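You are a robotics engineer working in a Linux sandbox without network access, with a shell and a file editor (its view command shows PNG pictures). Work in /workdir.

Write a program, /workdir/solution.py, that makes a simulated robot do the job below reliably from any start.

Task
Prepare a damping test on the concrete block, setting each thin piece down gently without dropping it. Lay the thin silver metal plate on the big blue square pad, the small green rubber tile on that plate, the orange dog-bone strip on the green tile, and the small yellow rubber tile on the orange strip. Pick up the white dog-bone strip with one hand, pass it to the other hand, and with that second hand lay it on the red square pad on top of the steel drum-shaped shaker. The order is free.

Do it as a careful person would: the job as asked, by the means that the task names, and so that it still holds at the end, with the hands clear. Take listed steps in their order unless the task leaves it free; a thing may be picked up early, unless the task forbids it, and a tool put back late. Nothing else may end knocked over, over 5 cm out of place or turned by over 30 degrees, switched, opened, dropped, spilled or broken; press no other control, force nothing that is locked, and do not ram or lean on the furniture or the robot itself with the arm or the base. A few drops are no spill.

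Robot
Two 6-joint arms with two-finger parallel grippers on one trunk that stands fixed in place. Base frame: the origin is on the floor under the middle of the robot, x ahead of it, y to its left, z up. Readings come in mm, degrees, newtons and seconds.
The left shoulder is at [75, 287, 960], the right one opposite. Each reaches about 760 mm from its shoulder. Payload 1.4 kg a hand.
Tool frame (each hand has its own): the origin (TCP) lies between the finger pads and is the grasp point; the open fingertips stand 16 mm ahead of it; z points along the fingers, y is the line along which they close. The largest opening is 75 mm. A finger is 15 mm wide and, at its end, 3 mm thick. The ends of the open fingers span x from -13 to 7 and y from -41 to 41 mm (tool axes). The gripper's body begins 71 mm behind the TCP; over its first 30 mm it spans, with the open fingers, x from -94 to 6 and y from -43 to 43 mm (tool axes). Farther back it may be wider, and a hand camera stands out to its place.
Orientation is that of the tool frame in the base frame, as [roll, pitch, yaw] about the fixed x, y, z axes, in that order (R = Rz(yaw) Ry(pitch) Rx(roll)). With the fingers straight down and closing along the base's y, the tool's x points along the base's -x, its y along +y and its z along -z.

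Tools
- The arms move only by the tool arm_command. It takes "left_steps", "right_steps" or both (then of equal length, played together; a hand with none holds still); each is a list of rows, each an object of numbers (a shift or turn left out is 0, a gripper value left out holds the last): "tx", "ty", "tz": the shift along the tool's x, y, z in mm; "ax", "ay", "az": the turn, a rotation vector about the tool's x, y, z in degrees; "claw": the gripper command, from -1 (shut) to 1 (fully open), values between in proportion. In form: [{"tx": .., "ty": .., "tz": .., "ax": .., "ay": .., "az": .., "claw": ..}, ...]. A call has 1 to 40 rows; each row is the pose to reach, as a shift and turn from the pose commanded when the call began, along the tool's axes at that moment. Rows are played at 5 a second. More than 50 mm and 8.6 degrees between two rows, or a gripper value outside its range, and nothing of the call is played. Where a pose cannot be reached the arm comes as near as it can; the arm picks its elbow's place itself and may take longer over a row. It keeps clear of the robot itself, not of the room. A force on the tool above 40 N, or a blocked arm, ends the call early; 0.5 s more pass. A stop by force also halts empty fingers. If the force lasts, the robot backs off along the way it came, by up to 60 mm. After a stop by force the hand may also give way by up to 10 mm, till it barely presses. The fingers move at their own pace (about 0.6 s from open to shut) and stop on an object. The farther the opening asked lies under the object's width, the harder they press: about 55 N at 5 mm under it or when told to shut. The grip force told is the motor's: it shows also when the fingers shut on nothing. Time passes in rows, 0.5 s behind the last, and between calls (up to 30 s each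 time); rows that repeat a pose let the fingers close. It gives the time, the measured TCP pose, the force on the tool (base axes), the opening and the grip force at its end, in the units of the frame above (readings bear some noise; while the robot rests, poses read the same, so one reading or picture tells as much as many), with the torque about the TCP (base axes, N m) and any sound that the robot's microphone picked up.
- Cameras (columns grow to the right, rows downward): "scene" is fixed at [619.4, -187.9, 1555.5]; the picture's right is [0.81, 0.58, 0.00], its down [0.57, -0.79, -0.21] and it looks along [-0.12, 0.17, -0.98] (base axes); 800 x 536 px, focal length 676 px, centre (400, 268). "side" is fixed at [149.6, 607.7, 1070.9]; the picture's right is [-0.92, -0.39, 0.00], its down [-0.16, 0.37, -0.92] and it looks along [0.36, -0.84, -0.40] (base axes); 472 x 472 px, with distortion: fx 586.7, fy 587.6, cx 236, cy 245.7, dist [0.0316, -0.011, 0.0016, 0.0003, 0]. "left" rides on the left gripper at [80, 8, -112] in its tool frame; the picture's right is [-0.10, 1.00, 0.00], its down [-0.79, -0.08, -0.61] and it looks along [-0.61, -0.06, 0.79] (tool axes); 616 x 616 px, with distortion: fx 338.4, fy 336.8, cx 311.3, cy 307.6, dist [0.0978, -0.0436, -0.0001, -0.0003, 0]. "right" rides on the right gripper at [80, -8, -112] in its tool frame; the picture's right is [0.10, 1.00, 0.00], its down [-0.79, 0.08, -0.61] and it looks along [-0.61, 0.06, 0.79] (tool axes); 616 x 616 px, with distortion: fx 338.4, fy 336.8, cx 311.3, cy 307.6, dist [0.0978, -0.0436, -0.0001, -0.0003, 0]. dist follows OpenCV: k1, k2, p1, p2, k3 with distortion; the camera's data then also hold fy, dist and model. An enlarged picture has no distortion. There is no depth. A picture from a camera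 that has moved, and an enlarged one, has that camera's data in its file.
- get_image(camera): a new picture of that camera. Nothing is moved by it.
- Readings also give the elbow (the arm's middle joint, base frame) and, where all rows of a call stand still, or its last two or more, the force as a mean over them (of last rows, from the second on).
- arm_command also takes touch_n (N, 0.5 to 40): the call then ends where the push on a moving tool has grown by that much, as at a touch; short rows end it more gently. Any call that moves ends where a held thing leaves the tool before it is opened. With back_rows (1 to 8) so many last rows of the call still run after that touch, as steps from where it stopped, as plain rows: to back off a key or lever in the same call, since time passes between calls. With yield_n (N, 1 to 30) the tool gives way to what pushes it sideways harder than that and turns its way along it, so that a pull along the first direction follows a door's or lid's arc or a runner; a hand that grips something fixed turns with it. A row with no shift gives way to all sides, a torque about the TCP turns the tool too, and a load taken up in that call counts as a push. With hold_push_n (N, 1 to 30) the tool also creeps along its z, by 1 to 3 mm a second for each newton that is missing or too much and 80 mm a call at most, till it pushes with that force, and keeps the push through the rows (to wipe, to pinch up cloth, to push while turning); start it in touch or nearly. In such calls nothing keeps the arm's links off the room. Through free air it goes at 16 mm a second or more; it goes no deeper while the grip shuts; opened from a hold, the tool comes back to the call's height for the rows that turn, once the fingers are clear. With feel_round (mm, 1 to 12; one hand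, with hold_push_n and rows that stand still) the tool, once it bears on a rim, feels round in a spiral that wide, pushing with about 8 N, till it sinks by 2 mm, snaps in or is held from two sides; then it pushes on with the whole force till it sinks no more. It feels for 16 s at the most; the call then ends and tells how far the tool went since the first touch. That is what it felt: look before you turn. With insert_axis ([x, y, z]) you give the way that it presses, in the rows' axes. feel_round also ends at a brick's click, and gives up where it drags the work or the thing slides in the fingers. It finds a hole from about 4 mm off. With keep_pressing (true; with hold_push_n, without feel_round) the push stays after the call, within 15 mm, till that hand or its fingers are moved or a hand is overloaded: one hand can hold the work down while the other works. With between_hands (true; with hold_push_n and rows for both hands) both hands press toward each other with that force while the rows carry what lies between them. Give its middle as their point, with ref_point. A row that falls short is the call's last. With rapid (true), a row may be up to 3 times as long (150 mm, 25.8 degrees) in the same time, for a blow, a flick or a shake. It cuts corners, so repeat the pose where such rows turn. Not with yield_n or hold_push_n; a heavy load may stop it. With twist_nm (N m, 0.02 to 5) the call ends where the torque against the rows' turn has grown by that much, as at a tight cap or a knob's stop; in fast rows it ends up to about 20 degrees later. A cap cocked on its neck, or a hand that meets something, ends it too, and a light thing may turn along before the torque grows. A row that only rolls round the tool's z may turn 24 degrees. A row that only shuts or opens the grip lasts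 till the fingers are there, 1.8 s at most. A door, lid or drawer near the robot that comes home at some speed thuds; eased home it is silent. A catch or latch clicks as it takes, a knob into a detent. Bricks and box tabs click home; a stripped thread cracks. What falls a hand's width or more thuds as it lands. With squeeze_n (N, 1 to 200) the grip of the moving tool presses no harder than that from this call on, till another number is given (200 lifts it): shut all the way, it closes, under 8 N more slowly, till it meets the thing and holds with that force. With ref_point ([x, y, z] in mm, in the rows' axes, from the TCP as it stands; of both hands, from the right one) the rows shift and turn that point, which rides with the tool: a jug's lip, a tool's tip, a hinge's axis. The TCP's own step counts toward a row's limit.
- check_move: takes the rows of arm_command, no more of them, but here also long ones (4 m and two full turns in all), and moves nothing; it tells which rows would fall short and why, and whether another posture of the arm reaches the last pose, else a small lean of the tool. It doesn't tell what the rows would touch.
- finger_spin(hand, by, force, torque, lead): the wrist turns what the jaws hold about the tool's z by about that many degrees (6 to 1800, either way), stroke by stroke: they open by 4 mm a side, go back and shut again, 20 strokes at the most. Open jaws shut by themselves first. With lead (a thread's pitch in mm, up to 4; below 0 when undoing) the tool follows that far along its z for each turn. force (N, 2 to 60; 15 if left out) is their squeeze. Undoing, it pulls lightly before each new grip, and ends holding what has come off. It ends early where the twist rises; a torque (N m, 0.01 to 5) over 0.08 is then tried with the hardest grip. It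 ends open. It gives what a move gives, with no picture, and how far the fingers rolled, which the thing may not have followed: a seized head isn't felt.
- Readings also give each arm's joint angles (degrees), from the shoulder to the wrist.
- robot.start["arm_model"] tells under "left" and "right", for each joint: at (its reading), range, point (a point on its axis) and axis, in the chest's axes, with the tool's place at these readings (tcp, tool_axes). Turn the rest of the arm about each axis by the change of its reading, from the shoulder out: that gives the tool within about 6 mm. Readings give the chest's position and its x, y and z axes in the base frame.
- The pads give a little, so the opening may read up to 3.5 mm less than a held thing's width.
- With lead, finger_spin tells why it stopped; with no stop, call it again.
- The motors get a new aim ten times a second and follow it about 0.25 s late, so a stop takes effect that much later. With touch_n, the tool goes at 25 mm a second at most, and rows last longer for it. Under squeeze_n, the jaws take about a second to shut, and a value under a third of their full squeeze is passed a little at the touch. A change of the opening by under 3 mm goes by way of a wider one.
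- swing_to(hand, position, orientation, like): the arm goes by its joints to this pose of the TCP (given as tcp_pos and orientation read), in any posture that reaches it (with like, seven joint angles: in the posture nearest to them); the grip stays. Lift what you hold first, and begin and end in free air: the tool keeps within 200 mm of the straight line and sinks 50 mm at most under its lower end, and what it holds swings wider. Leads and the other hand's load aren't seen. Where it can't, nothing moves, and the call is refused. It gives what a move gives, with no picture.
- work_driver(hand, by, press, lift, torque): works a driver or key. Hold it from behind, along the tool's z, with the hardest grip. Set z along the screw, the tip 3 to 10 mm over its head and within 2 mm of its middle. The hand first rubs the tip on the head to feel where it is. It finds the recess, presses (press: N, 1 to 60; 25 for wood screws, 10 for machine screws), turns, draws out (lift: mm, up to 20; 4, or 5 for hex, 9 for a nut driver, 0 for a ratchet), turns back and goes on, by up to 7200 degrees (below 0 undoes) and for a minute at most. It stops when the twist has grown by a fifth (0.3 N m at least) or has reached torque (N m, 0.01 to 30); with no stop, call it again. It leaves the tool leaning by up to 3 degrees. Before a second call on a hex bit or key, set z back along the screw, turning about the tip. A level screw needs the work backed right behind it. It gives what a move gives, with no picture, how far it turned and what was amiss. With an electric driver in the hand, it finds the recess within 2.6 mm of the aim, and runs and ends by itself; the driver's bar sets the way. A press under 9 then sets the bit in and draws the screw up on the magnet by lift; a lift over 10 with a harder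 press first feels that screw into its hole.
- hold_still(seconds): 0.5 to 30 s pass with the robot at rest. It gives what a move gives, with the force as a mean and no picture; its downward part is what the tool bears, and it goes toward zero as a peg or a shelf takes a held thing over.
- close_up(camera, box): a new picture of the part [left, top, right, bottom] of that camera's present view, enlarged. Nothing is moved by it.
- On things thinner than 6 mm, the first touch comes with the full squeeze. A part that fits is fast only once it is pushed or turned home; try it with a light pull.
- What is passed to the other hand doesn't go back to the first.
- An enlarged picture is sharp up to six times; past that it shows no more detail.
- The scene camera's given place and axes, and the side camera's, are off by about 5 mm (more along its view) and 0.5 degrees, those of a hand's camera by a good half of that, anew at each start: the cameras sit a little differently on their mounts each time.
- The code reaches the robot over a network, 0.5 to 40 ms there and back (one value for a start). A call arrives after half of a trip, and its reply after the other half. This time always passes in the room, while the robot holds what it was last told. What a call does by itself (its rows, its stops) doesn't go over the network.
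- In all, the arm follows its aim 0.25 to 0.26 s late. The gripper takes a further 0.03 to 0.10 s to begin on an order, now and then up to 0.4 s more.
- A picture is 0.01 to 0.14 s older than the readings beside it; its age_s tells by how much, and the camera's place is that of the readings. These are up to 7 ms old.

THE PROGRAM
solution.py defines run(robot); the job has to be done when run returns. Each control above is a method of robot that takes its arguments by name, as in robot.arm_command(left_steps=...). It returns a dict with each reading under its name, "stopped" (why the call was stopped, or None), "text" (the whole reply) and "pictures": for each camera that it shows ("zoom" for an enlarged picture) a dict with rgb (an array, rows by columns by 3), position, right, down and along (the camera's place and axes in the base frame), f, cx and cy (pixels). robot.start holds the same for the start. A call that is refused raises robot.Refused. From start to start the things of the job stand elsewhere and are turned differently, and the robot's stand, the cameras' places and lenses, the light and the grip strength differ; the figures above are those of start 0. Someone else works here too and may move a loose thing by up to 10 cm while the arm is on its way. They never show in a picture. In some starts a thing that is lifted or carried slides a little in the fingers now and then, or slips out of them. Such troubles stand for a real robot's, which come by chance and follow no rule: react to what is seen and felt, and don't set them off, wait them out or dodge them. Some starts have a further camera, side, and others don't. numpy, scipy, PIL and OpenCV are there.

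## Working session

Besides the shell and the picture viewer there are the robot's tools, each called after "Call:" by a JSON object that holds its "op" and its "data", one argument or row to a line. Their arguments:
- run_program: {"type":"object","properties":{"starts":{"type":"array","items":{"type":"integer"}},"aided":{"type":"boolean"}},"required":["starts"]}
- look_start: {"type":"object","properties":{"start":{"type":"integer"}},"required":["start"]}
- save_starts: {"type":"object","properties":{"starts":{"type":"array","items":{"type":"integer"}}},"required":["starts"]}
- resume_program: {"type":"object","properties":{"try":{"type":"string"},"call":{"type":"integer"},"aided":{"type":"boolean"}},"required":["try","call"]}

Start 0 reads:
time: 0.0
left_tcp_pos: [258.4, 90.6, 1022.7]
left_orientation: [179.9, 0.4, 179.8]
left_ft_force: [-0.2, -0.4, -0.3]
left_wrist_torque: [0.01, -0.02, -0.05]
left_grip_width: 75.0
left_grasp_force: 0.1
left_joint angles: [41.0, 11.2, 0.0, 82.5, 86.1, 90.3, 40.8]
left_elbow: [117.6, 253.9, 1219.4]
right_tcp_pos: [303.0, -141.6, 1022.7]
right_orientation: [-179.9, 0.5, -179.8]
right_ft_force: [-0.3, 0.3, 0.1]
right_wrist_torque: [0.0, -0.03, 0.01]
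right_grip_width: 75.0
right_grasp_force: 0.0
right_joint angles: [29.1, 12.8, 0.0, 80.5, 86.4, 90.3, 28.9]
right_elbow: [129.4, -259.8, 1216.5]
chest position: [0.2, 0.1, 960.0]
chest axes: [[1.0, -0.0002, 0.0], [0.0002, 1.0, 0.0], [0.0, 0.0, 1.0]]
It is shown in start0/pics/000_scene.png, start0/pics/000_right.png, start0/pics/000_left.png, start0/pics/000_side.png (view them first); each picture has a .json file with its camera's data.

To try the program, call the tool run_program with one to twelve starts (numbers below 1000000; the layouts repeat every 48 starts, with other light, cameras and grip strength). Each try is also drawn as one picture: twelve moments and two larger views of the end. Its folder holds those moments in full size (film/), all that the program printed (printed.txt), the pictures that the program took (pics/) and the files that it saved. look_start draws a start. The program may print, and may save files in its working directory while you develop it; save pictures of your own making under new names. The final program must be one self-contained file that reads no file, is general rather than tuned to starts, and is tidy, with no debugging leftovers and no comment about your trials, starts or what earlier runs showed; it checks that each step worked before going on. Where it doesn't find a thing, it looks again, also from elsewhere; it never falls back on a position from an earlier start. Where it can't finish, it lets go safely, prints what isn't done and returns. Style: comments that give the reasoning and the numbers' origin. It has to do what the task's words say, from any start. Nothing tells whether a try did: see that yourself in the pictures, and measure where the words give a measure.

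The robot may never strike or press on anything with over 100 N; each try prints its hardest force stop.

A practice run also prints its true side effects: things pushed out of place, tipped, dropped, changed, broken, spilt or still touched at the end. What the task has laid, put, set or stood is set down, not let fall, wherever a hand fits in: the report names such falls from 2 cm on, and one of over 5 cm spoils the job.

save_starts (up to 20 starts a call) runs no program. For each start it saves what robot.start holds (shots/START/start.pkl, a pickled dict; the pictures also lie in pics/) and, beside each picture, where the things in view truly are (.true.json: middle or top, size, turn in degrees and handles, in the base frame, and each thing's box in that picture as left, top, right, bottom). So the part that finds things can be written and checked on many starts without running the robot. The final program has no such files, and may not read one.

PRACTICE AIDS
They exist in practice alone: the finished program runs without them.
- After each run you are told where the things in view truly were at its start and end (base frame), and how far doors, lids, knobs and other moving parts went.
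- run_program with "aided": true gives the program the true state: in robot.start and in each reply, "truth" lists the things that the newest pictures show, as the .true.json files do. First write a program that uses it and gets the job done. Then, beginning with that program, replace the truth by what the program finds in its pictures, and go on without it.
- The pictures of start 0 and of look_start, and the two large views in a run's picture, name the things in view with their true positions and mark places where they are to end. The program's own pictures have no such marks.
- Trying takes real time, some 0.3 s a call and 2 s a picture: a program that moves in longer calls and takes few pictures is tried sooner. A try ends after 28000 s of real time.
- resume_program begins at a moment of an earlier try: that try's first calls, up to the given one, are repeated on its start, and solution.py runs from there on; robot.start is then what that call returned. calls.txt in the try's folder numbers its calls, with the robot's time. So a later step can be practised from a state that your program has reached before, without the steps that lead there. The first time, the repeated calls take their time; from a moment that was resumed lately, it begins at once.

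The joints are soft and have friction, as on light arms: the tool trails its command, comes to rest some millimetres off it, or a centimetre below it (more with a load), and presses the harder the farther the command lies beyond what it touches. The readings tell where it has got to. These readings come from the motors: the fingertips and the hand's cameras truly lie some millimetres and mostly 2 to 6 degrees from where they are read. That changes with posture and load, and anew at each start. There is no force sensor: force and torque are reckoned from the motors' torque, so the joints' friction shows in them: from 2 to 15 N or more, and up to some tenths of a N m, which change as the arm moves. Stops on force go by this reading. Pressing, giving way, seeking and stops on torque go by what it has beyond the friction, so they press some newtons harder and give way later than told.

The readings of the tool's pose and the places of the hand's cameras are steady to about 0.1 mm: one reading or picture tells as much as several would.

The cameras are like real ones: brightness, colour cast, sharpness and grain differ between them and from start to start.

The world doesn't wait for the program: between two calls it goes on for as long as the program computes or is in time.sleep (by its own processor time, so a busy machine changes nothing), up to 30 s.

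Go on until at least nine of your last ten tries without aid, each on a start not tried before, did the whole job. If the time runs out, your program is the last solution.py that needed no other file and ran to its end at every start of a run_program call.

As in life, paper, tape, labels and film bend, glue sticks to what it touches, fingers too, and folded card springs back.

```bash
cd /workdir; ls -laR . | head -50; nproc; free -g; python3 -c "import numpy, scipy, cv2, PIL; print(numpy.__version__, scipy.__version__, cv2.__version__, PIL.__version__)"; python3 --version
```

```text
.:
total 16
drwxr-xr-x  4 agent agent 4096 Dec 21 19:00 .
drwxr-xr-x 22 root  root  4096 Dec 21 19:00 ..
drwxr-xr-x  2 agent agent 4096 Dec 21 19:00 pics
drwxr-xr-x  3 agent agent 4096 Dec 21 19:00 start0

./pics:
total 8
drwxr-xr-x 2 agent agent 4096 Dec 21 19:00 .
drwxr-xr-x 4 agent agent 4096 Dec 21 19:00 ..

./start0:
total 12
drwxr-xr-x 3 agent agent 4096 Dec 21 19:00 .
drwxr-xr-x 4 agent agent 4096 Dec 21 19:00 ..
drwxr-xr-x 2 agent agent 4096 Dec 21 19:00 pics

./start0/pics:
total 1740
drwxr-xr-x 2 agent agent   4096 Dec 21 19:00 .
drwxr-xr-x 3 agent agent   4096 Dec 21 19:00 ..
-rw-r--r-- 1 agent agent    273 Jan  1  1970 000_left.json
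-rw-r--r-- 1 agent agent 449414 Jan  1  1970 000_left.png
-rw-r--r-- 1 agent agent    276 Jan  1  1970 000_right.json
-rw-r--r-- 1 agent agent 478166 Jan  1  1970 000_right.png
-rw-r--r-- 1 agent agent    195 Jan  1  1970 000_scene.json
-rw-r--r-- 1 agent agent 533031 Jan  1  1970 000_scene.png
-rw-r--r-- 1 agent agent    273 Jan  1  1970 000_side.json
-rw-r--r-- 1 agent agent 290556 Jan  1  1970 000_side.png
2
               total        used        free      shared  buff/cache   available
Mem:               3           0           3           0           0           3
Swap:              0           0           0
2.3.5 1.16.1 4.12.0 12.3.0
Python 3.13.15
```

View /workdir/start0/pics/000_scene.png

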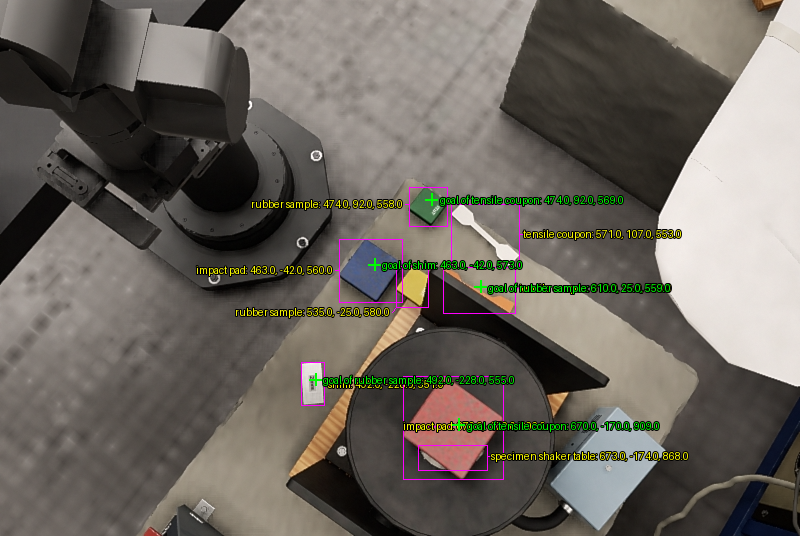

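View /workdir/start0/pics/000_right.png

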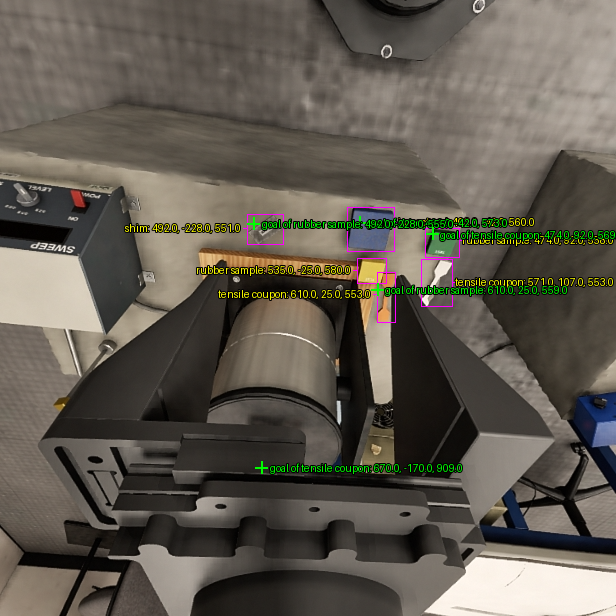

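View /workdir/start0/pics/000_left.png

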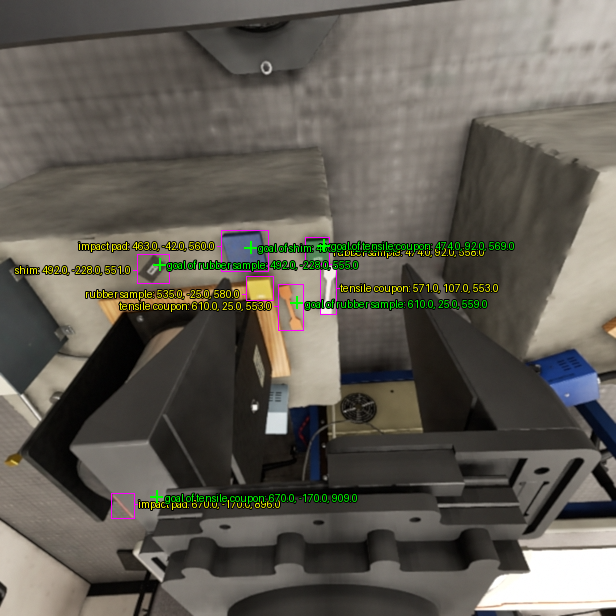

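View /workdir/start0/pics/000_side.png

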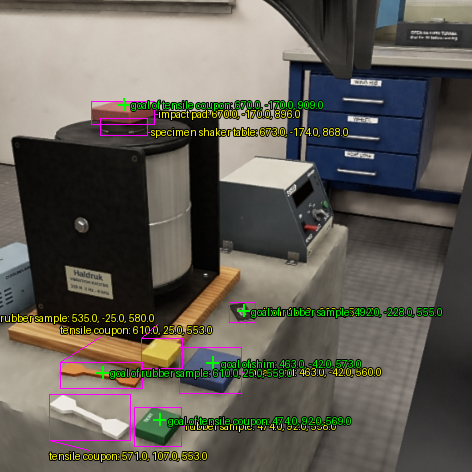

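Call:
{"op": "save_starts", "data": {
  "starts": [0,1,2,3,4,5,6,7,8,9,10,11,12,13,14,15,16,17,18,19]
}}

```text
shots/0: start.pkl, pics/000_scene.true.json, pics/000_right.true.json, pics/000_left.true.json, pics/000_side.true.json
shots/1: start.pkl, pics/000_scene.true.json, pics/000_right.true.json, pics/000_left.true.json, pics/000_side.true.json
shots/2: start.pkl, pics/000_scene.true.json, pics/000_right.true.json, pics/000_left.true.json, pics/000_side.true.json
shots/3: start.pkl, pics/000_scene.true.json, pics/000_right.true.json, pics/000_left.true.json, pics/000_side.true.json
shots/4: start.pkl, pics/000_scene.true.json, pics/000_right.true.json, pics/000_left.true.json, pics/000_side.true.json
shots/5: start.pkl, pics/000_scene.true.json, pics/000_right.true.json, pics/000_left.true.json, pics/000_side.true.json
shots/6: start.pkl, pics/000_scene.true.json, pics/000_right.true.json, pics/000_left.true.json, pics/000_side.true.json
shots/7: start.pkl, pics/000_scene.true.json, pics/000_right.true.json, pics/000_left.true.json, pics/000_side.true.json
shots/8: start.pkl, pics/000_scene.true.json, pics/000_right.true.json, pics/000_left.true.json, pics/000_side.true.json
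shots/9: start.pkl, pics/000_scene.true.json, pics/000_right.true.json, pics/000_left.true.json, pics/000_side.true.json
shots/10: start.pkl, pics/000_scene.true.json, pics/000_right.true.json, pics/000_left.true.json, pics/000_side.true.json
shots/11: start.pkl, pics/000_scene.true.json, pics/000_right.true.json, pics/000_left.true.json, pics/000_side.true.json
shots/12: start.pkl, pics/000_scene.true.json, pics/000_right.true.json, pics/000_left.true.json, pics/000_side.true.json
shots/13: start.pkl, pics/000_scene.true.json, pics/000_right.true.json, pics/000_left.true.json, pics/000_side.true.json
shots/14: start.pkl, pics/000_scene.true.json, pics/000_right.true.json, pics/000_left.true.json, pics/000_side.true.json
shots/15: start.pkl, pics/000_scene.true.json, pics/000_right.true.json, pics/000_left.true.json, pics/000_side.true.json
shots/16: start.pkl, pics/000_scene.true.json, pics/000_right.true.json, pics/000_left.true.json, pics/000_side.true.json
shots/17: start.pkl, pics/000_scene.true.json, pics/000_right.true.json, pics/000_left.true.json, pics/000_side.true.json
shots/18: start.pkl, pics/000_scene.true.json, pics/000_right.true.json, pics/000_left.true.json, pics/000_side.true.json
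shots/19: start.pkl, pics/000_scene.true.json, pics/000_right.true.json, pics/000_left.true.json, pics/000_side.true.json
```

```bash
cd /workdir; cat start0/pics/*.json; ls -R shots | head -40
```

```text
{"position": [177.7, 97.9, 1132.0], "right": [0.101, 0.9949, 0.0024], "down": [0.782, -0.0809, 0.6179], "along": [0.615, -0.0606, -0.7862], "f": 338.4, "cx": 311.3, "cy": 307.6, "fy": 336.8, "dist": [0.0978, -0.0436, -0.0001, -0.0003, 0], "model": "radial", "age_s": 0.031}{"position": [222.0, -149.3, 1132.8], "right": [-0.1001, 0.995, -0.003], "down": [0.7815, 0.0805, 0.6188], "along": [0.6159, 0.0597, -0.7855], "f": 338.4, "cx": 311.3, "cy": 307.6, "fy": 336.8, "dist": [0.0978, -0.0436, -0.0001, -0.0003, 0], "model": "radial", "age_s": 0.029}{"position": [619.4, -187.9, 1555.5], "right": [0.8112, 0.5847, 0.0], "down": [0.5723, -0.794, -0.2051], "along": [-0.1199, 0.1663, -0.9788], "f": 676.5, "cx": 400.0, "cy": 268.0, "age_s": 0.053}{"position": [149.6, 607.7, 1070.9], "right": [-0.9188, -0.3947, 0.0], "down": [-0.1572, 0.3658, -0.9173], "along": [0.3621, -0.8428, -0.3982], "f": 586.7, "cx": 236.0, "cy": 245.7, "fy": 587.6, "dist": [0.0316, -0.011, 0.0016, 0.0003, 0], "model": "radial", "age_s": 0.05}shots:
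0
1
10
11
12
13
14
15
16
17
18
19
2
3
4
5
6
7
8
9

shots/0:
pics
start.pkl

shots/0/pics:
000_left.json
000_left.png
000_left.true.json
000_right.json
000_right.png
000_right.true.json
000_scene.json
000_scene.png
000_scene.true.json
000_side.json
000_side.png
000_side.true.json
```

Call:
{"op": "save_starts", "data": {
  "starts": [20,21,22,23,24,25,26,27,28,29,30,31,32,33,34,35,36,37,38,39]
}}

```text
shots/20: start.pkl, pics/000_scene.true.json, pics/000_right.true.json, pics/000_left.true.json, pics/000_side.true.json
shots/21: start.pkl, pics/000_scene.true.json, pics/000_right.true.json, pics/000_left.true.json, pics/000_side.true.json
shots/22: start.pkl, pics/000_scene.true.json, pics/000_right.true.json, pics/000_left.true.json, pics/000_side.true.json
shots/23: start.pkl, pics/000_scene.true.json, pics/000_right.true.json, pics/000_left.true.json, pics/000_side.true.json
shots/24: start.pkl, pics/000_scene.true.json, pics/000_right.true.json, pics/000_left.true.json, pics/000_side.true.json
shots/25: start.pkl, pics/000_scene.true.json, pics/000_right.true.json, pics/000_left.true.json, pics/000_side.true.json
shots/26: start.pkl, pics/000_scene.true.json, pics/000_right.true.json, pics/000_left.true.json, pics/000_side.true.json
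shots/27: start.pkl, pics/000_scene.true.json, pics/000_right.true.json, pics/000_left.true.json, pics/000_side.true.json
shots/28: start.pkl, pics/000_scene.true.json, pics/000_right.true.json, pics/000_left.true.json, pics/000_side.true.json
shots/29: start.pkl, pics/000_scene.true.json, pics/000_right.true.json, pics/000_left.true.json, pics/000_side.true.json
shots/30: start.pkl, pics/000_scene.true.json, pics/000_right.true.json, pics/000_left.true.json, pics/000_side.true.json
shots/31: start.pkl, pics/000_scene.true.json, pics/000_right.true.json, pics/000_left.true.json, pics/000_side.true.json
shots/32: start.pkl, pics/000_scene.true.json, pics/000_right.true.json, pics/000_left.true.json, pics/000_side.true.json
shots/33: start.pkl, pics/000_scene.true.json, pics/000_right.true.json, pics/000_left.true.json, pics/000_side.true.json
shots/34: start.pkl, pics/000_scene.true.json, pics/000_right.true.json, pics/000_left.true.json, pics/000_side.true.json
shots/35: start.pkl, pics/000_scene.true.json, pics/000_right.true.json, pics/000_left.true.json, pics/000_side.true.json
shots/36: start.pkl, pics/000_scene.true.json, pics/000_right.true.json, pics/000_left.true.json, pics/000_side.true.json
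shots/37: start.pkl, pics/000_scene.true.json, pics/000_right.true.json, pics/000_left.true.json, pics/000_side.true.json
shots/38: start.pkl, pics/000_scene.true.json, pics/000_right.true.json, pics/000_left.true.json, pics/000_side.true.json
shots/39: start.pkl, pics/000_scene.true.json, pics/000_right.true.json, pics/000_left.true.json, pics/000_side.true.json
```

```bash
cd /workdir; cat shots/0/pics/000_scene.true.json; echo; python3 -c "
import pickle
d=pickle.load(open('shots/0/start.pkl','rb'))
for k,v in d.items():
    if k=='pictures':
        for c,p in v.items(): print(c,{a:(b.shape if a=='rgb' else b) for a,b in p.items()})
    else: print(k,repr(v))
"
```

```text
{"time_s": 0.0, "things": [{"name": "shim", "centre": [492.0, -228.0, 551.0], "size": [60.0, 30.0, 2.0], "yaw": -49.0, "tilt": 0, "foot_top_z": [550.0, 552.0], "box": [301, 362, 324, 405]}, {"name": "impact pad", "centre": [463.0, -42.0, 560.0], "size": [70.0, 70.0, 20.0], "yaw": -89.0, "tilt": 0, "foot_top_z": [550.0, 570.0], "box": [339, 239, 402, 302]}, {"name": "rubber sample", "centre": [474.0, 92.0, 558.0], "size": [44.0, 44.0, 16.0], "yaw": -91.0, "tilt": 0, "foot_top_z": [550.0, 566.0], "box": [409, 187, 447, 226]}, {"name": "tensile coupon", "centre": [610.0, 25.0, 553.0], "size": [120.0, 24.0, 6.0], "yaw": 8.0, "tilt": 0, "foot_top_z": [550.0, 556.0], "box": [443, 267, 515, 313]}, {"name": "tensile coupon", "centre": [571.0, 107.0, 553.0], "size": [120.0, 24.0, 6.0], "yaw": -8.0, "tilt": 0, "foot_top_z": [550.0, 556.0], "box": [451, 204, 519, 267]}, {"name": "impact pad", "centre": [670.0, -170.0, 896.0], "size": [70.0, 70.0, 20.0], "yaw": -90.0, "tilt": 0, "foot_top_z": [886.0, 906.0], "box": [403, 376, 503, 479]}, {"name": "rubber sample", "centre": [535.0, -25.0, 580.0], "size": [44.0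, 44.0, 16.0], "yaw": -90.0, "tilt": 0, "foot_top_z": [572.0, 588.0], "box": [396, 266, 428, 307]}, {"name": "specimen shaker table", "centre": [673.0, -174.0, 868.0], "moves": "slides", "axis": [0.0, 0.0, 1.0], "now": -0.0, "shut_open": [-5.0, 5.0], "box": [418, 445, 487, 470]}]}
stopped None
text 'time: 0.0\nleft_tcp_pos: [258.4, 90.6, 1022.7]\nleft_orientation: [179.9, 0.4, 179.8]\nleft_ft_force: [-0.2, -0.4, -0.3]\nleft_wrist_torque: [0.01, -0.02, -0.05]\nleft_grip_width: 75.0\nleft_grasp_force: 0.1\nleft_joint angles: [41.0, 11.2, 0.0, 82.5, 86.1, 90.3, 40.8]\nleft_elbow: [117.6, 253.9, 1219.4]\nright_tcp_pos: [303.0, -141.6, 1022.7]\nright_orientation: [-179.9, 0.5, -179.8]\nright_ft_force: [-0.3, 0.3, 0.1]\nright_wrist_torque: [0.0, -0.03, 0.01]\nright_grip_width: 75.0\nright_grasp_force: 0.0\nright_joint angles: [29.1, 12.8, 0.0, 80.5, 86.4, 90.3, 28.9]\nright_elbow: [129.4, -259.8, 1216.5]\nchest position: [0.2, 0.1, 960.0]\nchest axes: [[1.0, -0.0002, 0.0], [0.0002, 1.0, 0.0], [0.0, 0.0, 1.0]]'
time 0.0
left_tcp_pos [258.4, 90.6, 1022.7]
left_orientation [179.9, 0.4, 179.8]
left_ft_force [-0.2, -0.4, -0.3]
left_wrist_torque [0.01, -0.02, -0.05]
left_grip_width 75.0
left_grasp_force 0.1
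left_joint angles [41.0, 11.2, 0.0, 82.5, 86.1, 90.3, 40.8]
left_elbow [117.6, 253.9, 1219.4]
right_tcp_pos [303.0, -141.6, 1022.7]
right_orientation [-179.9, 0.5, -179.8]
right_ft_force [-0.3, 0.3, 0.1]
right_wrist_torque [0.0, -0.03, 0.01]
right_grip_width 75.0
right_grasp_force 0.0
right_joint angles [29.1, 12.8, 0.0, 80.5, 86.4, 90.3, 28.9]
right_elbow [129.4, -259.8, 1216.5]
chest position [0.2, 0.1, 960.0]
chest axes [[1.0, -0.0002, 0.0], [0.0002, 1.0, 0.0], [0.0, 0.0, 1.0]]
scene {'position': array([ 619.4, -187.9, 1555.5]), 'right': array([0.8112, 0.5847, 0.    ]), 'down': array([ 0.5723, -0.794 , -0.2051]), 'along': array([-0.1199,  0.1663, -0.9788]), 'f': 676.5, 'cx': 400.0, 'cy': 268.0, 'age_s': 0.053, 'rgb': (536, 800, 3)}
right {'position': array([ 222. , -149.3, 1132.8]), 'right': array([-0.1001,  0.995 , -0.003 ]), 'down': array([0.7815, 0.0805, 0.6188]), 'along': array([ 0.6159,  0.0597, -0.7855]), 'f': 338.4, 'cx': 311.3, 'cy': 307.6, 'fy': 336.8, 'dist': array([ 0.0978, -0.0436, -0.0001, -0.0003,  0.    ]), 'model': 'radial', 'age_s': 0.029, 'rgb': (616, 616, 3)}
left {'position': array([ 177.7,   97.9, 1132. ]), 'right': array([0.101 , 0.9949, 0.0024]), 'down': array([ 0.782 , -0.0809,  0.6179]), 'along': array([ 0.615 , -0.0606, -0.7862]), 'f': 338.4, 'cx': 311.3, 'cy': 307.6, 'fy': 336.8, 'dist': array([ 0.0978, -0.0436, -0.0001, -0.0003,  0.    ]), 'model': 'radial', 'age_s': 0.031, 'rgb': (616, 616, 3)}
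side {'position': array([ 149.6,  607.7, 1070.9]), 'right': array([-0.9188, -0.3947,  0.    ]), 'down': array([-0.1572,  0.3658, -0.9173]), 'along': array([ 0.3621, -0.8428, -0.3982]), 'f': 586.7, 'cx': 236.0, 'cy': 245.7, 'fy': 587.6, 'dist': array([ 0.0316, -0.011 ,  0.0016,  0.0003,  0.    ]), 'model': 'radial', 'age_s': 0.05, 'rgb': (472, 472, 3)}
arm_model {'left': {'at': [41.02, 11.15, 0.0, 82.52, 86.1, 90.33, 40.84], 'range': [[-148.0, 173.0], [-88.0, 118.0], [0.0, 0.0], [2.0, 175.0], [-88.0, 88.0], [2.0, 178.0], [-118.0, 118.0]], 'point': [[60.0, 300.0, -40.9], [75.1, 286.9, 0.0], [75.1, 286.9, 0.0], [113.6, 253.3, 259.0], [301.0, 90.3, 303.2], [331.0, 64.2, 229.4], [301.4, 90.2, 193.9]], 'axis': [[0.0, 0.0, -1.0], [0.6563, 0.7545, 0.0], [0.0, 0.0, 0.0], [0.6563, 0.7545, 0.0], [0.6563, 0.7545, 0.0], [0.7545, -0.6563, 0.0039], [-0.0067, -0.0017, 1.0]], 'slides': [False, False, False, False, False, False, False], 'tcp': [258.3, 90.6, 62.6], 'tool_axes': [[-1.0, 0.0031, -0.0067], [0.0031, 1.0, 0.0017], [0.0067, 0.0017, -1.0]]}, 'right': {'at': [29.09, 12.82, 0.0, 80.45, 86.38, 90.31, 28.9], 'range': [[-148.0, 173.0], [-88.0, 118.0], [0.0, 0.0], [2.0, 175.0], [-88.0, 88.0], [2.0, 178.0], [-118.0, 118.0]], 'point': [[60.0, -300.0, -40.9], [77.5, -290.3, 0.0], [77.5, -290.3, 0.0], [128.6, -261.8, 257.4], [345.4, -141.2, 303.3], [380.3, -121.8, 229.6], [346.1, -141.1, 194.0]], 'axis': [[0.0, 0.0, 1.0], [-0.4862, 0.8738, 0.0], [0.0, 0.0, 0.0], [-0.4862, 0.8738, 0.0], [-0.4862, 0.8738, 0.0], [-0.8738, -0.4862, -0.0061], [0.0079, -0.0018, -1.0]], 'slides': [False, False, False, False, False, False, False], 'tcp': [303.1, -141.4, 62.7], 'tool_axes': [[-1.0, -0.0034, -0.0079], [-0.0033, 1.0, -0.0018], [0.0079, -0.0018, -1.0]]}}
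```

Call:
{"op": "save_starts", "data": {
  "starts": [40,41,42,43,44,45,46,47,48,49,50,51,52,53,54,55,56,57,58,59]
}}

```text
shots/40: start.pkl, pics/000_scene.true.json, pics/000_right.true.json, pics/000_left.true.json, pics/000_side.true.json
shots/41: start.pkl, pics/000_scene.true.json, pics/000_right.true.json, pics/000_left.true.json, pics/000_side.true.json
shots/42: start.pkl, pics/000_scene.true.json, pics/000_right.true.json, pics/000_left.true.json, pics/000_side.true.json
shots/43: start.pkl, pics/000_scene.true.json, pics/000_right.true.json, pics/000_left.true.json, pics/000_side.true.json
shots/44: start.pkl, pics/000_scene.true.json, pics/000_right.true.json, pics/000_left.true.json, pics/000_side.true.json
shots/45: start.pkl, pics/000_scene.true.json, pics/000_right.true.json, pics/000_left.true.json, pics/000_side.true.json
shots/46: start.pkl, pics/000_scene.true.json, pics/000_right.true.json, pics/000_left.true.json, pics/000_side.true.json
shots/47: start.pkl, pics/000_scene.true.json, pics/000_right.true.json, pics/000_left.true.json, pics/000_side.true.json
shots/48: start.pkl, pics/000_scene.true.json, pics/000_right.true.json, pics/000_left.true.json, pics/000_side.true.json
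shots/49: start.pkl, pics/000_scene.true.json, pics/000_right.true.json, pics/000_left.true.json, pics/000_side.true.json
shots/50: start.pkl, pics/000_scene.true.json, pics/000_right.true.json, pics/000_left.true.json, pics/000_side.true.json
shots/51: start.pkl, pics/000_scene.true.json, pics/000_right.true.json, pics/000_left.true.json, pics/000_side.true.json
shots/52: start.pkl, pics/000_scene.true.json, pics/000_right.true.json, pics/000_left.true.json, pics/000_side.true.json
shots/53: start.pkl, pics/000_scene.true.json, pics/000_right.true.json, pics/000_left.true.json, pics/000_side.true.json
shots/54: start.pkl, pics/000_scene.true.json, pics/000_right.true.json, pics/000_left.true.json, pics/000_side.true.json
shots/55: start.pkl, pics/000_scene.true.json, pics/000_right.true.json, pics/000_left.true.json, pics/000_side.true.json
shots/56: start.pkl, pics/000_scene.true.json, pics/000_right.true.json, pics/000_left.true.json, pics/000_side.true.json
shots/57: start.pkl, pics/000_scene.true.json, pics/000_right.true.json, pics/000_left.true.json, pics/000_side.true.json
shots/58: start.pkl, pics/000_scene.true.json, pics/000_right.true.json, pics/000_left.true.json, pics/000_side.true.json
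shots/59: start.pkl, pics/000_scene.true.json, pics/000_right.true.json, pics/000_left.true.json, pics/000_side.true.json
```

```bash
cd /workdir; cat > summ.py <<'E'
import json,glob,pickle,os,sys
for s in range(60):
    th={}
    for f in sorted(glob.glob(f'shots/{s}/pics/*.true.json')):
        for t in json.load(open(f))['things']:
            th[(t['name'],tuple(t['centre']))]=t
    d=pickle.load(open(f'shots/{s}/start.pkl','rb'))
    print(s,[c for c in ('scene','side') if c in d], d['chest position'], d['left_tcp_pos'],d['right_tcp_pos'], d['scene']['position'], d['scene']['rgb'].shape)
    for k,t in sorted(th.items()):
        print('    ',t['name'],t['centre'],t.get('size'),t.get('yaw'),t.get('tilt'))
E
python3 summ.py | head -230
```

```text
Traceback (most recent call last):
  File "/workdir/summ.py", line 8, in <module>
    print(s,[c for c in ('scene','side') if c in d], d['chest position'], d['left_tcp_pos'],d['right_tcp_pos'], d['scene']['position'], d['scene']['rgb'].shape)
                                                                                                                ~^^^^^^^^^
KeyError: 'scene'
```

```bash
cd /workdir; sed -i "s/d\['scene'\]/d['pictures']['scene']/g; s/if c in d\]/if c in d['pictures']]/" summ.py; python3 summ.py | head -200
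```

```text
0 ['scene', 'side'] [0.2, 0.1, 960.0] [258.4, 90.6, 1022.7] [303.0, -141.6, 1022.7] [ 619.4 -187.9 1555.5] (536, 800, 3)
     impact pad [463.0, -42.0, 560.0] [70.0, 70.0, 20.0] -89.0 0
     impact pad [670.0, -170.0, 896.0] [70.0, 70.0, 20.0] -90.0 0
     rubber sample [474.0, 92.0, 558.0] [44.0, 44.0, 16.0] -91.0 0
     rubber sample [535.0, -25.0, 580.0] [44.0, 44.0, 16.0] -90.0 0
     shim [492.0, -228.0, 551.0] [60.0, 30.0, 2.0] -49.0 0
     specimen shaker table [673.0, -174.0, 868.0] None None None
     tensile coupon [571.0, 107.0, 553.0] [120.0, 24.0, 6.0] -8.0 0
     tensile coupon [610.0, 25.0, 553.0] [120.0, 24.0, 6.0] 8.0 0
1 ['scene', 'side'] [0.2, 0.1, 959.9] [286.5, 169.8, 1022.0] [275.8, -444.4, 1019.5] [ 272.2  -85.  1646.4] (536, 800, 3)
     impact pad [409.0, -34.0, 560.0] [70.0, 70.0, 20.0] -9.0 0
     impact pad [620.0, -70.0, 896.0] [70.0, 70.0, 20.0] -90.0 0
     rubber sample [390.0, 108.0, 558.0] [44.0, 44.0, 16.0] -145.0 0
     rubber sample [485.0, 75.0, 580.0] [44.0, 44.0, 16.0] -90.0 0
     shim [439.0, -111.0, 551.0] [60.0, 30.0, 2.0] 173.0 0
     specimen shaker table [623.0, -74.0, 868.0] None None None
     sweep controller level dial [407.0, -480.0, 619.0] None None None
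     sweep controller power switch [402.0, -406.0, 616.0] None None None
     sweep controller start button [412.0, -554.0, 617.0] None None None
     tensile coupon [550.0, 195.0, 553.0] [120.0, 24.0, 6.0] 0.0 0
     tensile coupon [619.0, 147.0, 553.0] [120.0, 24.0, 6.0] 175.0 0
2 ['scene', 'side'] [0.1, -0.0, 959.9] [288.5, 169.0, 1022.3] [266.0, -456.1, 1020.4] [ 265.  -266.6 1684.2] (536, 800, 3)
     impact pad [421.0, -53.0, 560.0] [70.0, 70.0, 20.0] -45.0 0
     impact pad [665.0, 0.0, 896.0] [70.0, 70.0, 20.0] -45.0 0
     right aileron [587.0, 419.0, 966.0] None None None
     right wing [289.0, 528.0, 979.0] None None None
     rubber sample [367.0, 11.0, 558.0] [44.0, 44.0, 16.0] -17.0 0
     rubber sample [467.0, 7.0, 580.0] [44.0, 44.0, 16.0] -45.0 0
     shim [572.0, -173.0, 551.0] [60.0, 30.0, 2.0] 72.0 0
     specimen shaker table [670.0, -1.0, 868.0] None None None
     tensile coupon [438.0, 92.0, 553.0] [120.0, 24.0, 6.0] -137.0 0
     tensile coupon [546.0, 219.0, 553.0] [120.0, 24.0, 6.0] -150.0 0
3 ['scene', 'side'] [0.2, -0.1, 959.9] [260.5, 78.1, 1022.7] [286.1, -169.3, 1021.8] [ 469.6  -48.8 1599.1] (536, 800, 3)
     impact pad [405.0, -56.0, 560.0] [70.0, 70.0, 20.0] 179.0 0
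     impact pad [620.0, -170.0, 896.0] [70.0, 70.0, 20.0] -90.0 0
     rubber sample [434.0, 29.0, 558.0] [44.0, 44.0, 16.0] 142.0 0
     rubber sample [485.0, -25.0, 580.0] [44.0, 44.0, 16.0] -90.0 0
     shim [440.0, -192.0, 551.0] [60.0, 30.0, 2.0] -118.0 0
     specimen shaker table [623.0, -174.0, 868.0] None None None
     tensile coupon [550.0, 35.0, 553.0] [120.0, 24.0, 6.0] 0.0 0
     tensile coupon [603.0, 103.0, 553.0] [120.0, 24.0, 6.0] 172.0 0
4 ['scene', 'side'] [0.1, -0.1, 960.1] [256.5, 89.7, 1021.7] [262.8, -459.9, 1020.2] [ 305.5 -181.6 1671. ] (536, 800, 3)
     impact pad [421.0, -53.0, 560.0] [70.0, 70.0, 20.0] -45.0 0
     impact pad [665.0, 0.0, 896.0] [70.0, 70.0, 20.0] -45.0 0
     rubber sample [322.0, 32.0, 558.0] [44.0, 44.0, 16.0] -35.0 0
     rubber sample [467.0, 7.0, 580.0] [44.0, 44.0, 16.0] -45.0 0
     shim [558.0, -224.0, 551.0] [60.0, 30.0, 2.0] -69.0 0
     tensile coupon [468.0, 77.0, 553.0] [120.0, 24.0, 6.0] 55.0 0
     tensile coupon [501.0, 178.0, 553.0] [120.0, 24.0, 6.0] -45.0 0
5 ['scene', 'side'] [0.0, -0.1, 960.1] [302.7, 139.8, 1022.7] [251.0, -109.8, 1022.1] [ 564.7   95.4 1543.8] (536, 800, 3)
     impact pad [399.0, 28.0, 560.0] [70.0, 70.0, 20.0] 102.0 0
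     impact pad [620.0, -120.0, 896.0] [70.0, 70.0, 20.0] -90.0 0
     rubber sample [391.0, 134.0, 558.0] [44.0, 44.0, 16.0] 163.0 0
     rubber sample [485.0, 25.0, 580.0] [44.0, 44.0, 16.0] -90.0 0
     shim [394.0, -106.0, 551.0] [60.0, 30.0, 2.0] 88.0 0
     specimen shaker table [623.0, -124.0, 868.0] None None None
     tensile coupon [541.0, 143.0, 553.0] [120.0, 24.0, 6.0] -4.0 0
     tensile coupon [573.0, 76.0, 553.0] [120.0, 24.0, 6.0] -177.0 0
6 ['scene', 'side'] [-0.1, -0.1, 960.1] [253.5, 102.2, 1022.1] [249.7, -108.9, 1022.0] [ 548.3  191.3 1563.5] (536, 800, 3)
     impact pad [402.0, -25.0, 560.0] [70.0, 70.0, 20.0] -126.0 0
     impact pad [620.0, -120.0, 896.0] [70.0, 70.0, 20.0] -90.0 0
     rubber sample [417.0, 99.0, 558.0] [44.0, 44.0, 16.0] 82.0 0
     rubber sample [485.0, 25.0, 580.0] [44.0, 44.0, 16.0] -90.0 0
     shim [456.0, -185.0, 551.0] [60.0, 30.0, 2.0] -177.0 0
     specimen shaker table [623.0, -124.0, 868.0] None None None
     tensile coupon [550.0, 85.0, 553.0] [120.0, 24.0, 6.0] 0.0 0
     tensile coupon [607.0, 142.0, 553.0] [120.0, 24.0, 6.0] 164.0 0
7 ['scene', 'side'] [0.0, -0.0, 960.1] [259.0, 84.0, 1022.4] [292.6, -155.4, 1022.1] [ 483.7  -88.9 1568. ] (536, 800, 3)
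     impact pad [410.0, -35.0, 560.0] [70.0, 70.0, 20.0] -90.0 0
     impact pad [620.0, -170.0, 896.0] [70.0, 70.0, 20.0] -90.0 0
     rubber sample [406.0, 43.0, 558.0] [44.0, 44.0, 16.0] -35.0 0
     rubber sample [485.0, -25.0, 580.0] [44.0, 44.0, 16.0] -90.0 0
     shim [401.0, -214.0, 551.0] [60.0, 30.0, 2.0] -81.0 0
     specimen shaker table [623.0, -174.0, 868.0] None None None
     tensile coupon [490.0, 61.0, 553.0] [120.0, 24.0, 6.0] 94.0 0
     tensile coupon [580.0, 29.0, 553.0] [120.0, 24.0, 6.0] -4.0 0
8 ['scene', 'side'] [0.1, -0.1, 960.0] [291.0, 164.9, 1022.3] [263.8, -458.4, 1021.2] [ 432.  -102.9 1689.6] (536, 800, 3)
     impact pad [441.0, -88.0, 560.0] [70.0, 70.0, 20.0] 62.0 0
     impact pad [665.0, 0.0, 896.0] [70.0, 70.0, 20.0] -45.0 0
     right aileron [586.0, 419.0, 966.0] None None None
     right wing [289.0, 528.0, 979.0] None None None
     rubber sample [389.0, 34.0, 558.0] [44.0, 44.0, 16.0] 151.0 0
     rubber sample [467.0, 7.0, 580.0] [44.0, 44.0, 16.0] -45.0 0
     shim [508.0, -153.0, 551.0] [60.0, 30.0, 2.0] -90.0 0
     specimen shaker table [670.0, 0.0, 868.0] None None None
     tensile coupon [460.0, 134.0, 553.0] [120.0, 24.0, 6.0] 46.0 0
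     tensile coupon [521.0, 118.0, 553.0] [120.0, 24.0, 6.0] -130.0 0
9 ['scene', 'side'] [-0.2, 0.2, 960.0] [257.3, 90.1, 1023.2] [246.8, -113.4, 1022.6] [ 533.1 -170.2 1545.4] (536, 800, 3)
     impact pad [440.0, -64.0, 560.0] [70.0, 70.0, 20.0] -82.0 0
     impact pad [620.0, -120.0, 896.0] [70.0, 70.0, 20.0] -90.0 0
     rubber sample [427.0, 134.0, 558.0] [44.0, 44.0, 16.0] -158.0 0
     rubber sample [485.0, 25.0, 580.0] [44.0, 44.0, 16.0] -90.0 0
     shim [398.0, -147.0, 551.0] [60.0, 30.0, 2.0] -153.0 0
     specimen shaker table [623.0, -124.0, 868.0] None None None
     tensile coupon [549.0, 100.0, 553.0] [120.0, 24.0, 6.0] 9.0 0
     tensile coupon [550.0, 145.0, 553.0] [120.0, 24.0, 6.0] 0.0 0
10 ['scene', 'side'] [0.2, 0.0, 959.9] [257.8, 388.5, 1022.2] [397.9, -297.5, 884.7] [ 419.4  -19.6 1703.1] (536, 800, 3)
     impact pad [427.0, 264.0, 560.0] [70.0, 70.0, 20.0] 24.0 0
     impact pad [559.0, 389.0, 896.0] [70.0, 70.0, 20.0] -45.0 0
     rubber sample [260.0, 421.0, 558.0] [44.0, 44.0, 16.0] 141.0 0
     rubber sample [361.0, 396.0, 580.0] [44.0, 44.0, 16.0] -45.0 0
     shim [476.0, 196.0, 551.0] [60.0, 30.0, 2.0] -89.0 0
     specimen shaker table [564.0, 388.0, 868.0] None None None
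     tensile coupon [358.0, 505.0, 553.0] [120.0, 24.0, 6.0] -87.0 0
     tensile coupon [426.0, 600.0, 553.0] [120.0, 24.0, 6.0] -18.0 0
11 ['scene', 'side'] [0.0, -0.0, 960.1] [255.9, 93.5, 1022.7] [279.0, -181.0, 1022.3] [ 370.2   33.8 1605.1] (536, 800, 3)
     impact pad [401.0, -116.0, 560.0] [70.0, 70.0, 20.0] 21.0 0
     impact pad [620.0, -170.0, 896.0] [70.0, 70.0, 20.0] -90.0 0
     rubber sample [417.0, 24.0, 558.0] [44.0, 44.0, 16.0] -112.0 0
     rubber sample [485.0, -25.0, 580.0] [44.0, 44.0, 16.0] -90.0 0
     shim [456.0, -262.0, 551.0] [60.0, 30.0, 2.0] 50.0 0
     specimen shaker table [623.0, -174.0, 868.0] None None None
     tensile coupon [526.0, 38.0, 553.0] [120.0, 24.0, 6.0] -175.0 0
     tensile coupon [613.0, 81.0, 553.0] [120.0, 24.0, 6.0] -179.0 0
12 ['scene', 'side'] [0.1, -0.1, 960.2] [293.3, 162.1, 1022.4] [260.3, -84.1, 1022.2] [ 443.5  -73.8 1623.7] (536, 800, 3)
     impact pad [446.0, -76.0, 560.0] [70.0, 70.0, 20.0] 86.0 0
     impact pad [670.0, -70.0, 896.0] [70.0, 70.0, 20.0] -90.0 0
     rubber sample [455.0, 107.0, 558.0] [44.0, 44.0, 16.0] 118.0 0
     rubber sample [535.0, 75.0, 580.0] [44.0, 44.0, 16.0] -90.0 0
     shim [469.0, -179.0, 551.0] [60.0, 30.0, 2.0] -140.0 0
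     specimen shaker table [673.0, -74.0, 868.0] None None None
     tensile coupon [573.0, 135.0, 553.0] [120.0, 24.0, 6.0] -4.0 0
     tensile coupon [677.0, 185.0, 553.0] [120.0, 24.0, 6.0] -7.0 0
13 ['scene', 'side'] [0.1, -0.1, 960.0] [250.1, 109.7, 1022.5] [270.0, -449.4, 1020.4] [ 605.3  140.6 1663. ] (536, 800, 3)
     impact pad [484.0, -66.0, 560.0] [70.0, 70.0, 20.0] 143.0 0
     impact pad [735.0, 0.0, 896.0] [70.0, 70.0, 20.0] -45.0 0
     right wing [360.0, 528.0, 979.0] None None None
     rubber sample [418.0, 5.0, 558.0] [44.0, 44.0, 16.0] -14.0 0
     rubber sample [537.0, 7.0, 580.0] [44.0, 44.0, 16.0] -45.0 0
     shim [575.0, -84.0, 551.0] [60.0, 30.0, 2.0] 149.0 0
     tensile coupon [541.0, 200.0, 553.0] [120.0, 24.0, 6.0] 52.0 0
     tensile coupon [615.0, 162.0, 553.0] [120.0, 24.0, 6.0] 30.0 0
14 ['scene', 'side'] [-0.0, 0.1, 960.0] [292.7, 157.3, 1022.5] [262.6, -77.9, 1022.8] [ 605.7  -27.7 1542.2] (536, 800, 3)
     impact pad [421.0, -53.0, 560.0] [70.0, 70.0, 20.0] -45.0 0
     impact pad [665.0, 0.0, 896.0] [70.0, 70.0, 20.0] -45.0 0
     right aileron [586.0, 419.0, 966.0] None None None
     right wing [289.0, 528.0, 979.0] None None None
     rubber sample [364.0, 60.0, 558.0] [44.0, 44.0, 16.0] 146.0 0
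     rubber sample [467.0, 7.0, 580.0] [44.0, 44.0, 16.0] -45.0 0
     shim [512.0, -160.0, 551.0] [60.0, 30.0, 2.0] -124.0 0
     specimen shaker table [670.0, 0.0, 868.0] None None None
     tensile coupon [470.0, 96.0, 553.0] [120.0, 24.0, 6.0] 45.0 0
     tensile coupon [472.0, 164.0, 553.0] [120.0, 24.0, 6.0] -130.0 0
15 ['scene', 'side'] [0.1, 0.1, 959.9] [293.7, 159.9, 1022.4] [266.6, -455.3, 1020.1] [ 148.2 -114.3 1692.1] (536, 800, 3)
     impact pad [439.0, -80.0, 560.0] [70.0, 70.0, 20.0] -48.0 0
     impact pad [665.0, 0.0, 896.0] [70.0, 70.0, 20.0] -45.0 0
     right aileron [587.0, 419.0, 966.0] None None None
     right wing [289.0, 528.0, 979.0] None None None
     rubber sample [442.0, 49.0, 558.0] [44.0, 44.0, 16.0] 130.0 0
     rubber sample [467.0, 7.0, 580.0] [44.0, 44.0, 16.0] -45.0 0
     shim [547.0, -122.0, 551.0] [60.0, 30.0, 2.0] -36.0 0
     specimen shaker table [670.0, -1.0, 868.0] None None None
     tensile coupon [361.0, 69.0, 553.0] [120.0, 24.0, 6.0] 63.0 0
     tensile coupon [553.0, 181.0, 553.0] [120.0, 24.0, 6.0] 42.0 0
16 ['scene', 'side'] [-0.1, 0.0, 959.9] [301.8, 145.4, 1023.8] [295.8, -160.4, 1025.4] [ 499.1  -90.7 1567.6] (536, 800, 3)
     impact pad [404.0, -58.0, 560.0] [70.0, 70.0, 20.0] -17.0 0
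     impact pad [620.0, -120.0, 896.0] [70.0, 70.0, 20.0] -90.0 0
     rubber sample [415.0, 112.0, 558.0] [44.0, 44.0, 16.0] 120.0 0
     rubber sample [485.0, 25.0, 580.0] [44.0, 44.0, 16.0] -90.0 0
     shim [388.0, -209.0, 551.0] [60.0, 30.0, 2.0] -90.0 0
     specimen shaker table [623.0, -124.0, 868.0] None None None
     tensile coupon [518.0, 158.0, 553.0] [120.0, 24.0, 6.0] 5.0 0
     tensile coupon [536.0, 84.0, 553.0] [120.0, 24.0, 6.0] -163.0 0
17 ['scene', 'side'] [0.2, -0.1, 960.0] [294.6, 158.1, 1022.3] [267.4, -455.2, 1021.2] [  97.9 -109.1 1672.4] (536, 800, 3)
     impact pad [433.0, -62.0, 560.0] [70.0, 70.0, 20.0] -40.0 0
     impact pad [665.0, 0.0, 896.0] [70.0, 70.0, 20.0] -45.0 0
     right aileron [587.0, 419.0, 966.0] None None None
     right wing [289.0, 528.0, 979.0] None None None
     rubber sample [349.0, -2.0, 558.0] [44.0, 44.0, 16.0] -79.0 0
     rubber sample [467.0, 7.0, 580.0] [44.0, 44.0, 16.0] -45.0 0
     shim [550.0, -121.0, 551.0] [60.0, 30.0, 2.0] 83.0 0
     specimen shaker table [670.0, -1.0, 868.0] None None None
     tensile coupon [436.0, 85.0, 553.0] [120.0, 24.0, 6.0] 93.0 0
     tensile coupon [557.0, 206.0, 553.0] [120.0, 24.0, 6.0] 29.0 0
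18 ['scene', 'side'] [0.2, 0.1, 960.0] [287.1, 167.9, 1022.6] [249.9, -108.5, 1022.4] [ 165.6   34.9 1552.5] (536, 800, 3)
     impact pad [360.0, 15.0, 560.0] [70.0, 70.0, 20.0] -90.0 0
     impact pad [570.0, -120.0, 896.0] [70.0, 70.0, 20.0] -90.0 0
     rubber sample [361.0, 107.0, 558.0] [44.0, 44.0, 16.0] 161.0 0
     rubber sample [435.0, 25.0, 580.0] [44.0, 44.0, 16.0] -90.0 0
     shim [395.0, -100.0, 551.0] [60.0, 30.0, 2.0] 20.0 0
     specimen shaker table [573.0, -124.0, 868.0] None None None
     tensile coupon [517.0, 151.0, 553.0] [120.0, 24.0, 6.0] -176.0 0
     tensile coupon [543.0, 77.0, 553.0] [120.0, 24.0, 6.0] 165.0 0
19 ['scene', 'side'] [-0.1, -0.0, 960.0] [248.3, 110.0, 1022.4] [250.9, -105.6, 1022.4] [ 512.    84.8 1567.3] (536, 800, 3)
     impact pad [413.0, -88.0, 560.0] [70.0, 70.0, 20.0] -86.0 0
     impact pad [620.0, -120.0, 896.0] [70.0, 70.0, 20.0] -90.0 0
     rubber sample [390.0, 126.0, 558.0] [44.0, 44.0, 16.0] 85.0 0
     rubber sample [485.0, 25.0, 580.0] [44.0, 44.0, 16.0] -90.0 0
     shim [396.0, -187.0, 551.0] [60.0, 30.0, 2.0] -86.0 0
     specimen shaker table [623.0, -124.0, 868.0] None None None
     tensile coupon [525.0, 86.0, 553.0] [120.0, 24.0, 6.0] -167.0 0
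     tensile coupon [550.0, 145.0, 553.0] [120.0, 24.0, 6.0] 0.0 0
20 ['scene', 'side'] [-0.3, 0.1, 960.0] [281.9, 177.3, 1022.0] [275.1, -445.6, 1019.8] [ 571.4  -82.1 1672.1] (536, 800, 3)
     impact pad [395.0, -42.0, 560.0] [70.0, 70.0, 20.0] -128.0 0
     impact pad [665.0, 0.0, 896.0] [70.0, 70.0, 20.0] -45.0 0
     right aileron [586.0, 419.0, 966.0] None None None
     right wing [289.0, 528.0, 979.0] None None None
     rubber sample [352.0, 40.0, 558.0] [44.0, 44.0, 16.0] 129.0 0
     rubber sample [467.0, 7.0, 580.0] [44.0, 44.0, 16.0] -45.0 0
     shim [514.0, -81.0, 551.0] [60.0, 30.0, 2.0] 143.0 0Traceback (most recent call last):
  File "/workdir/summ.py", line 10, in <module>
    print('    ',t['name'],t['centre'],t.get('size'),t.get('yaw'),t.get('tilt'))
    ~~~~~^^^^^^^^^^^^^^^^^^^^^^^^^^^^^^^^^^^^^^^^^^^^^^^^^^^^^^^^^^^^^^^^^^^^^^^
BrokenPipeError: [Errno 32] Broken pipe
```

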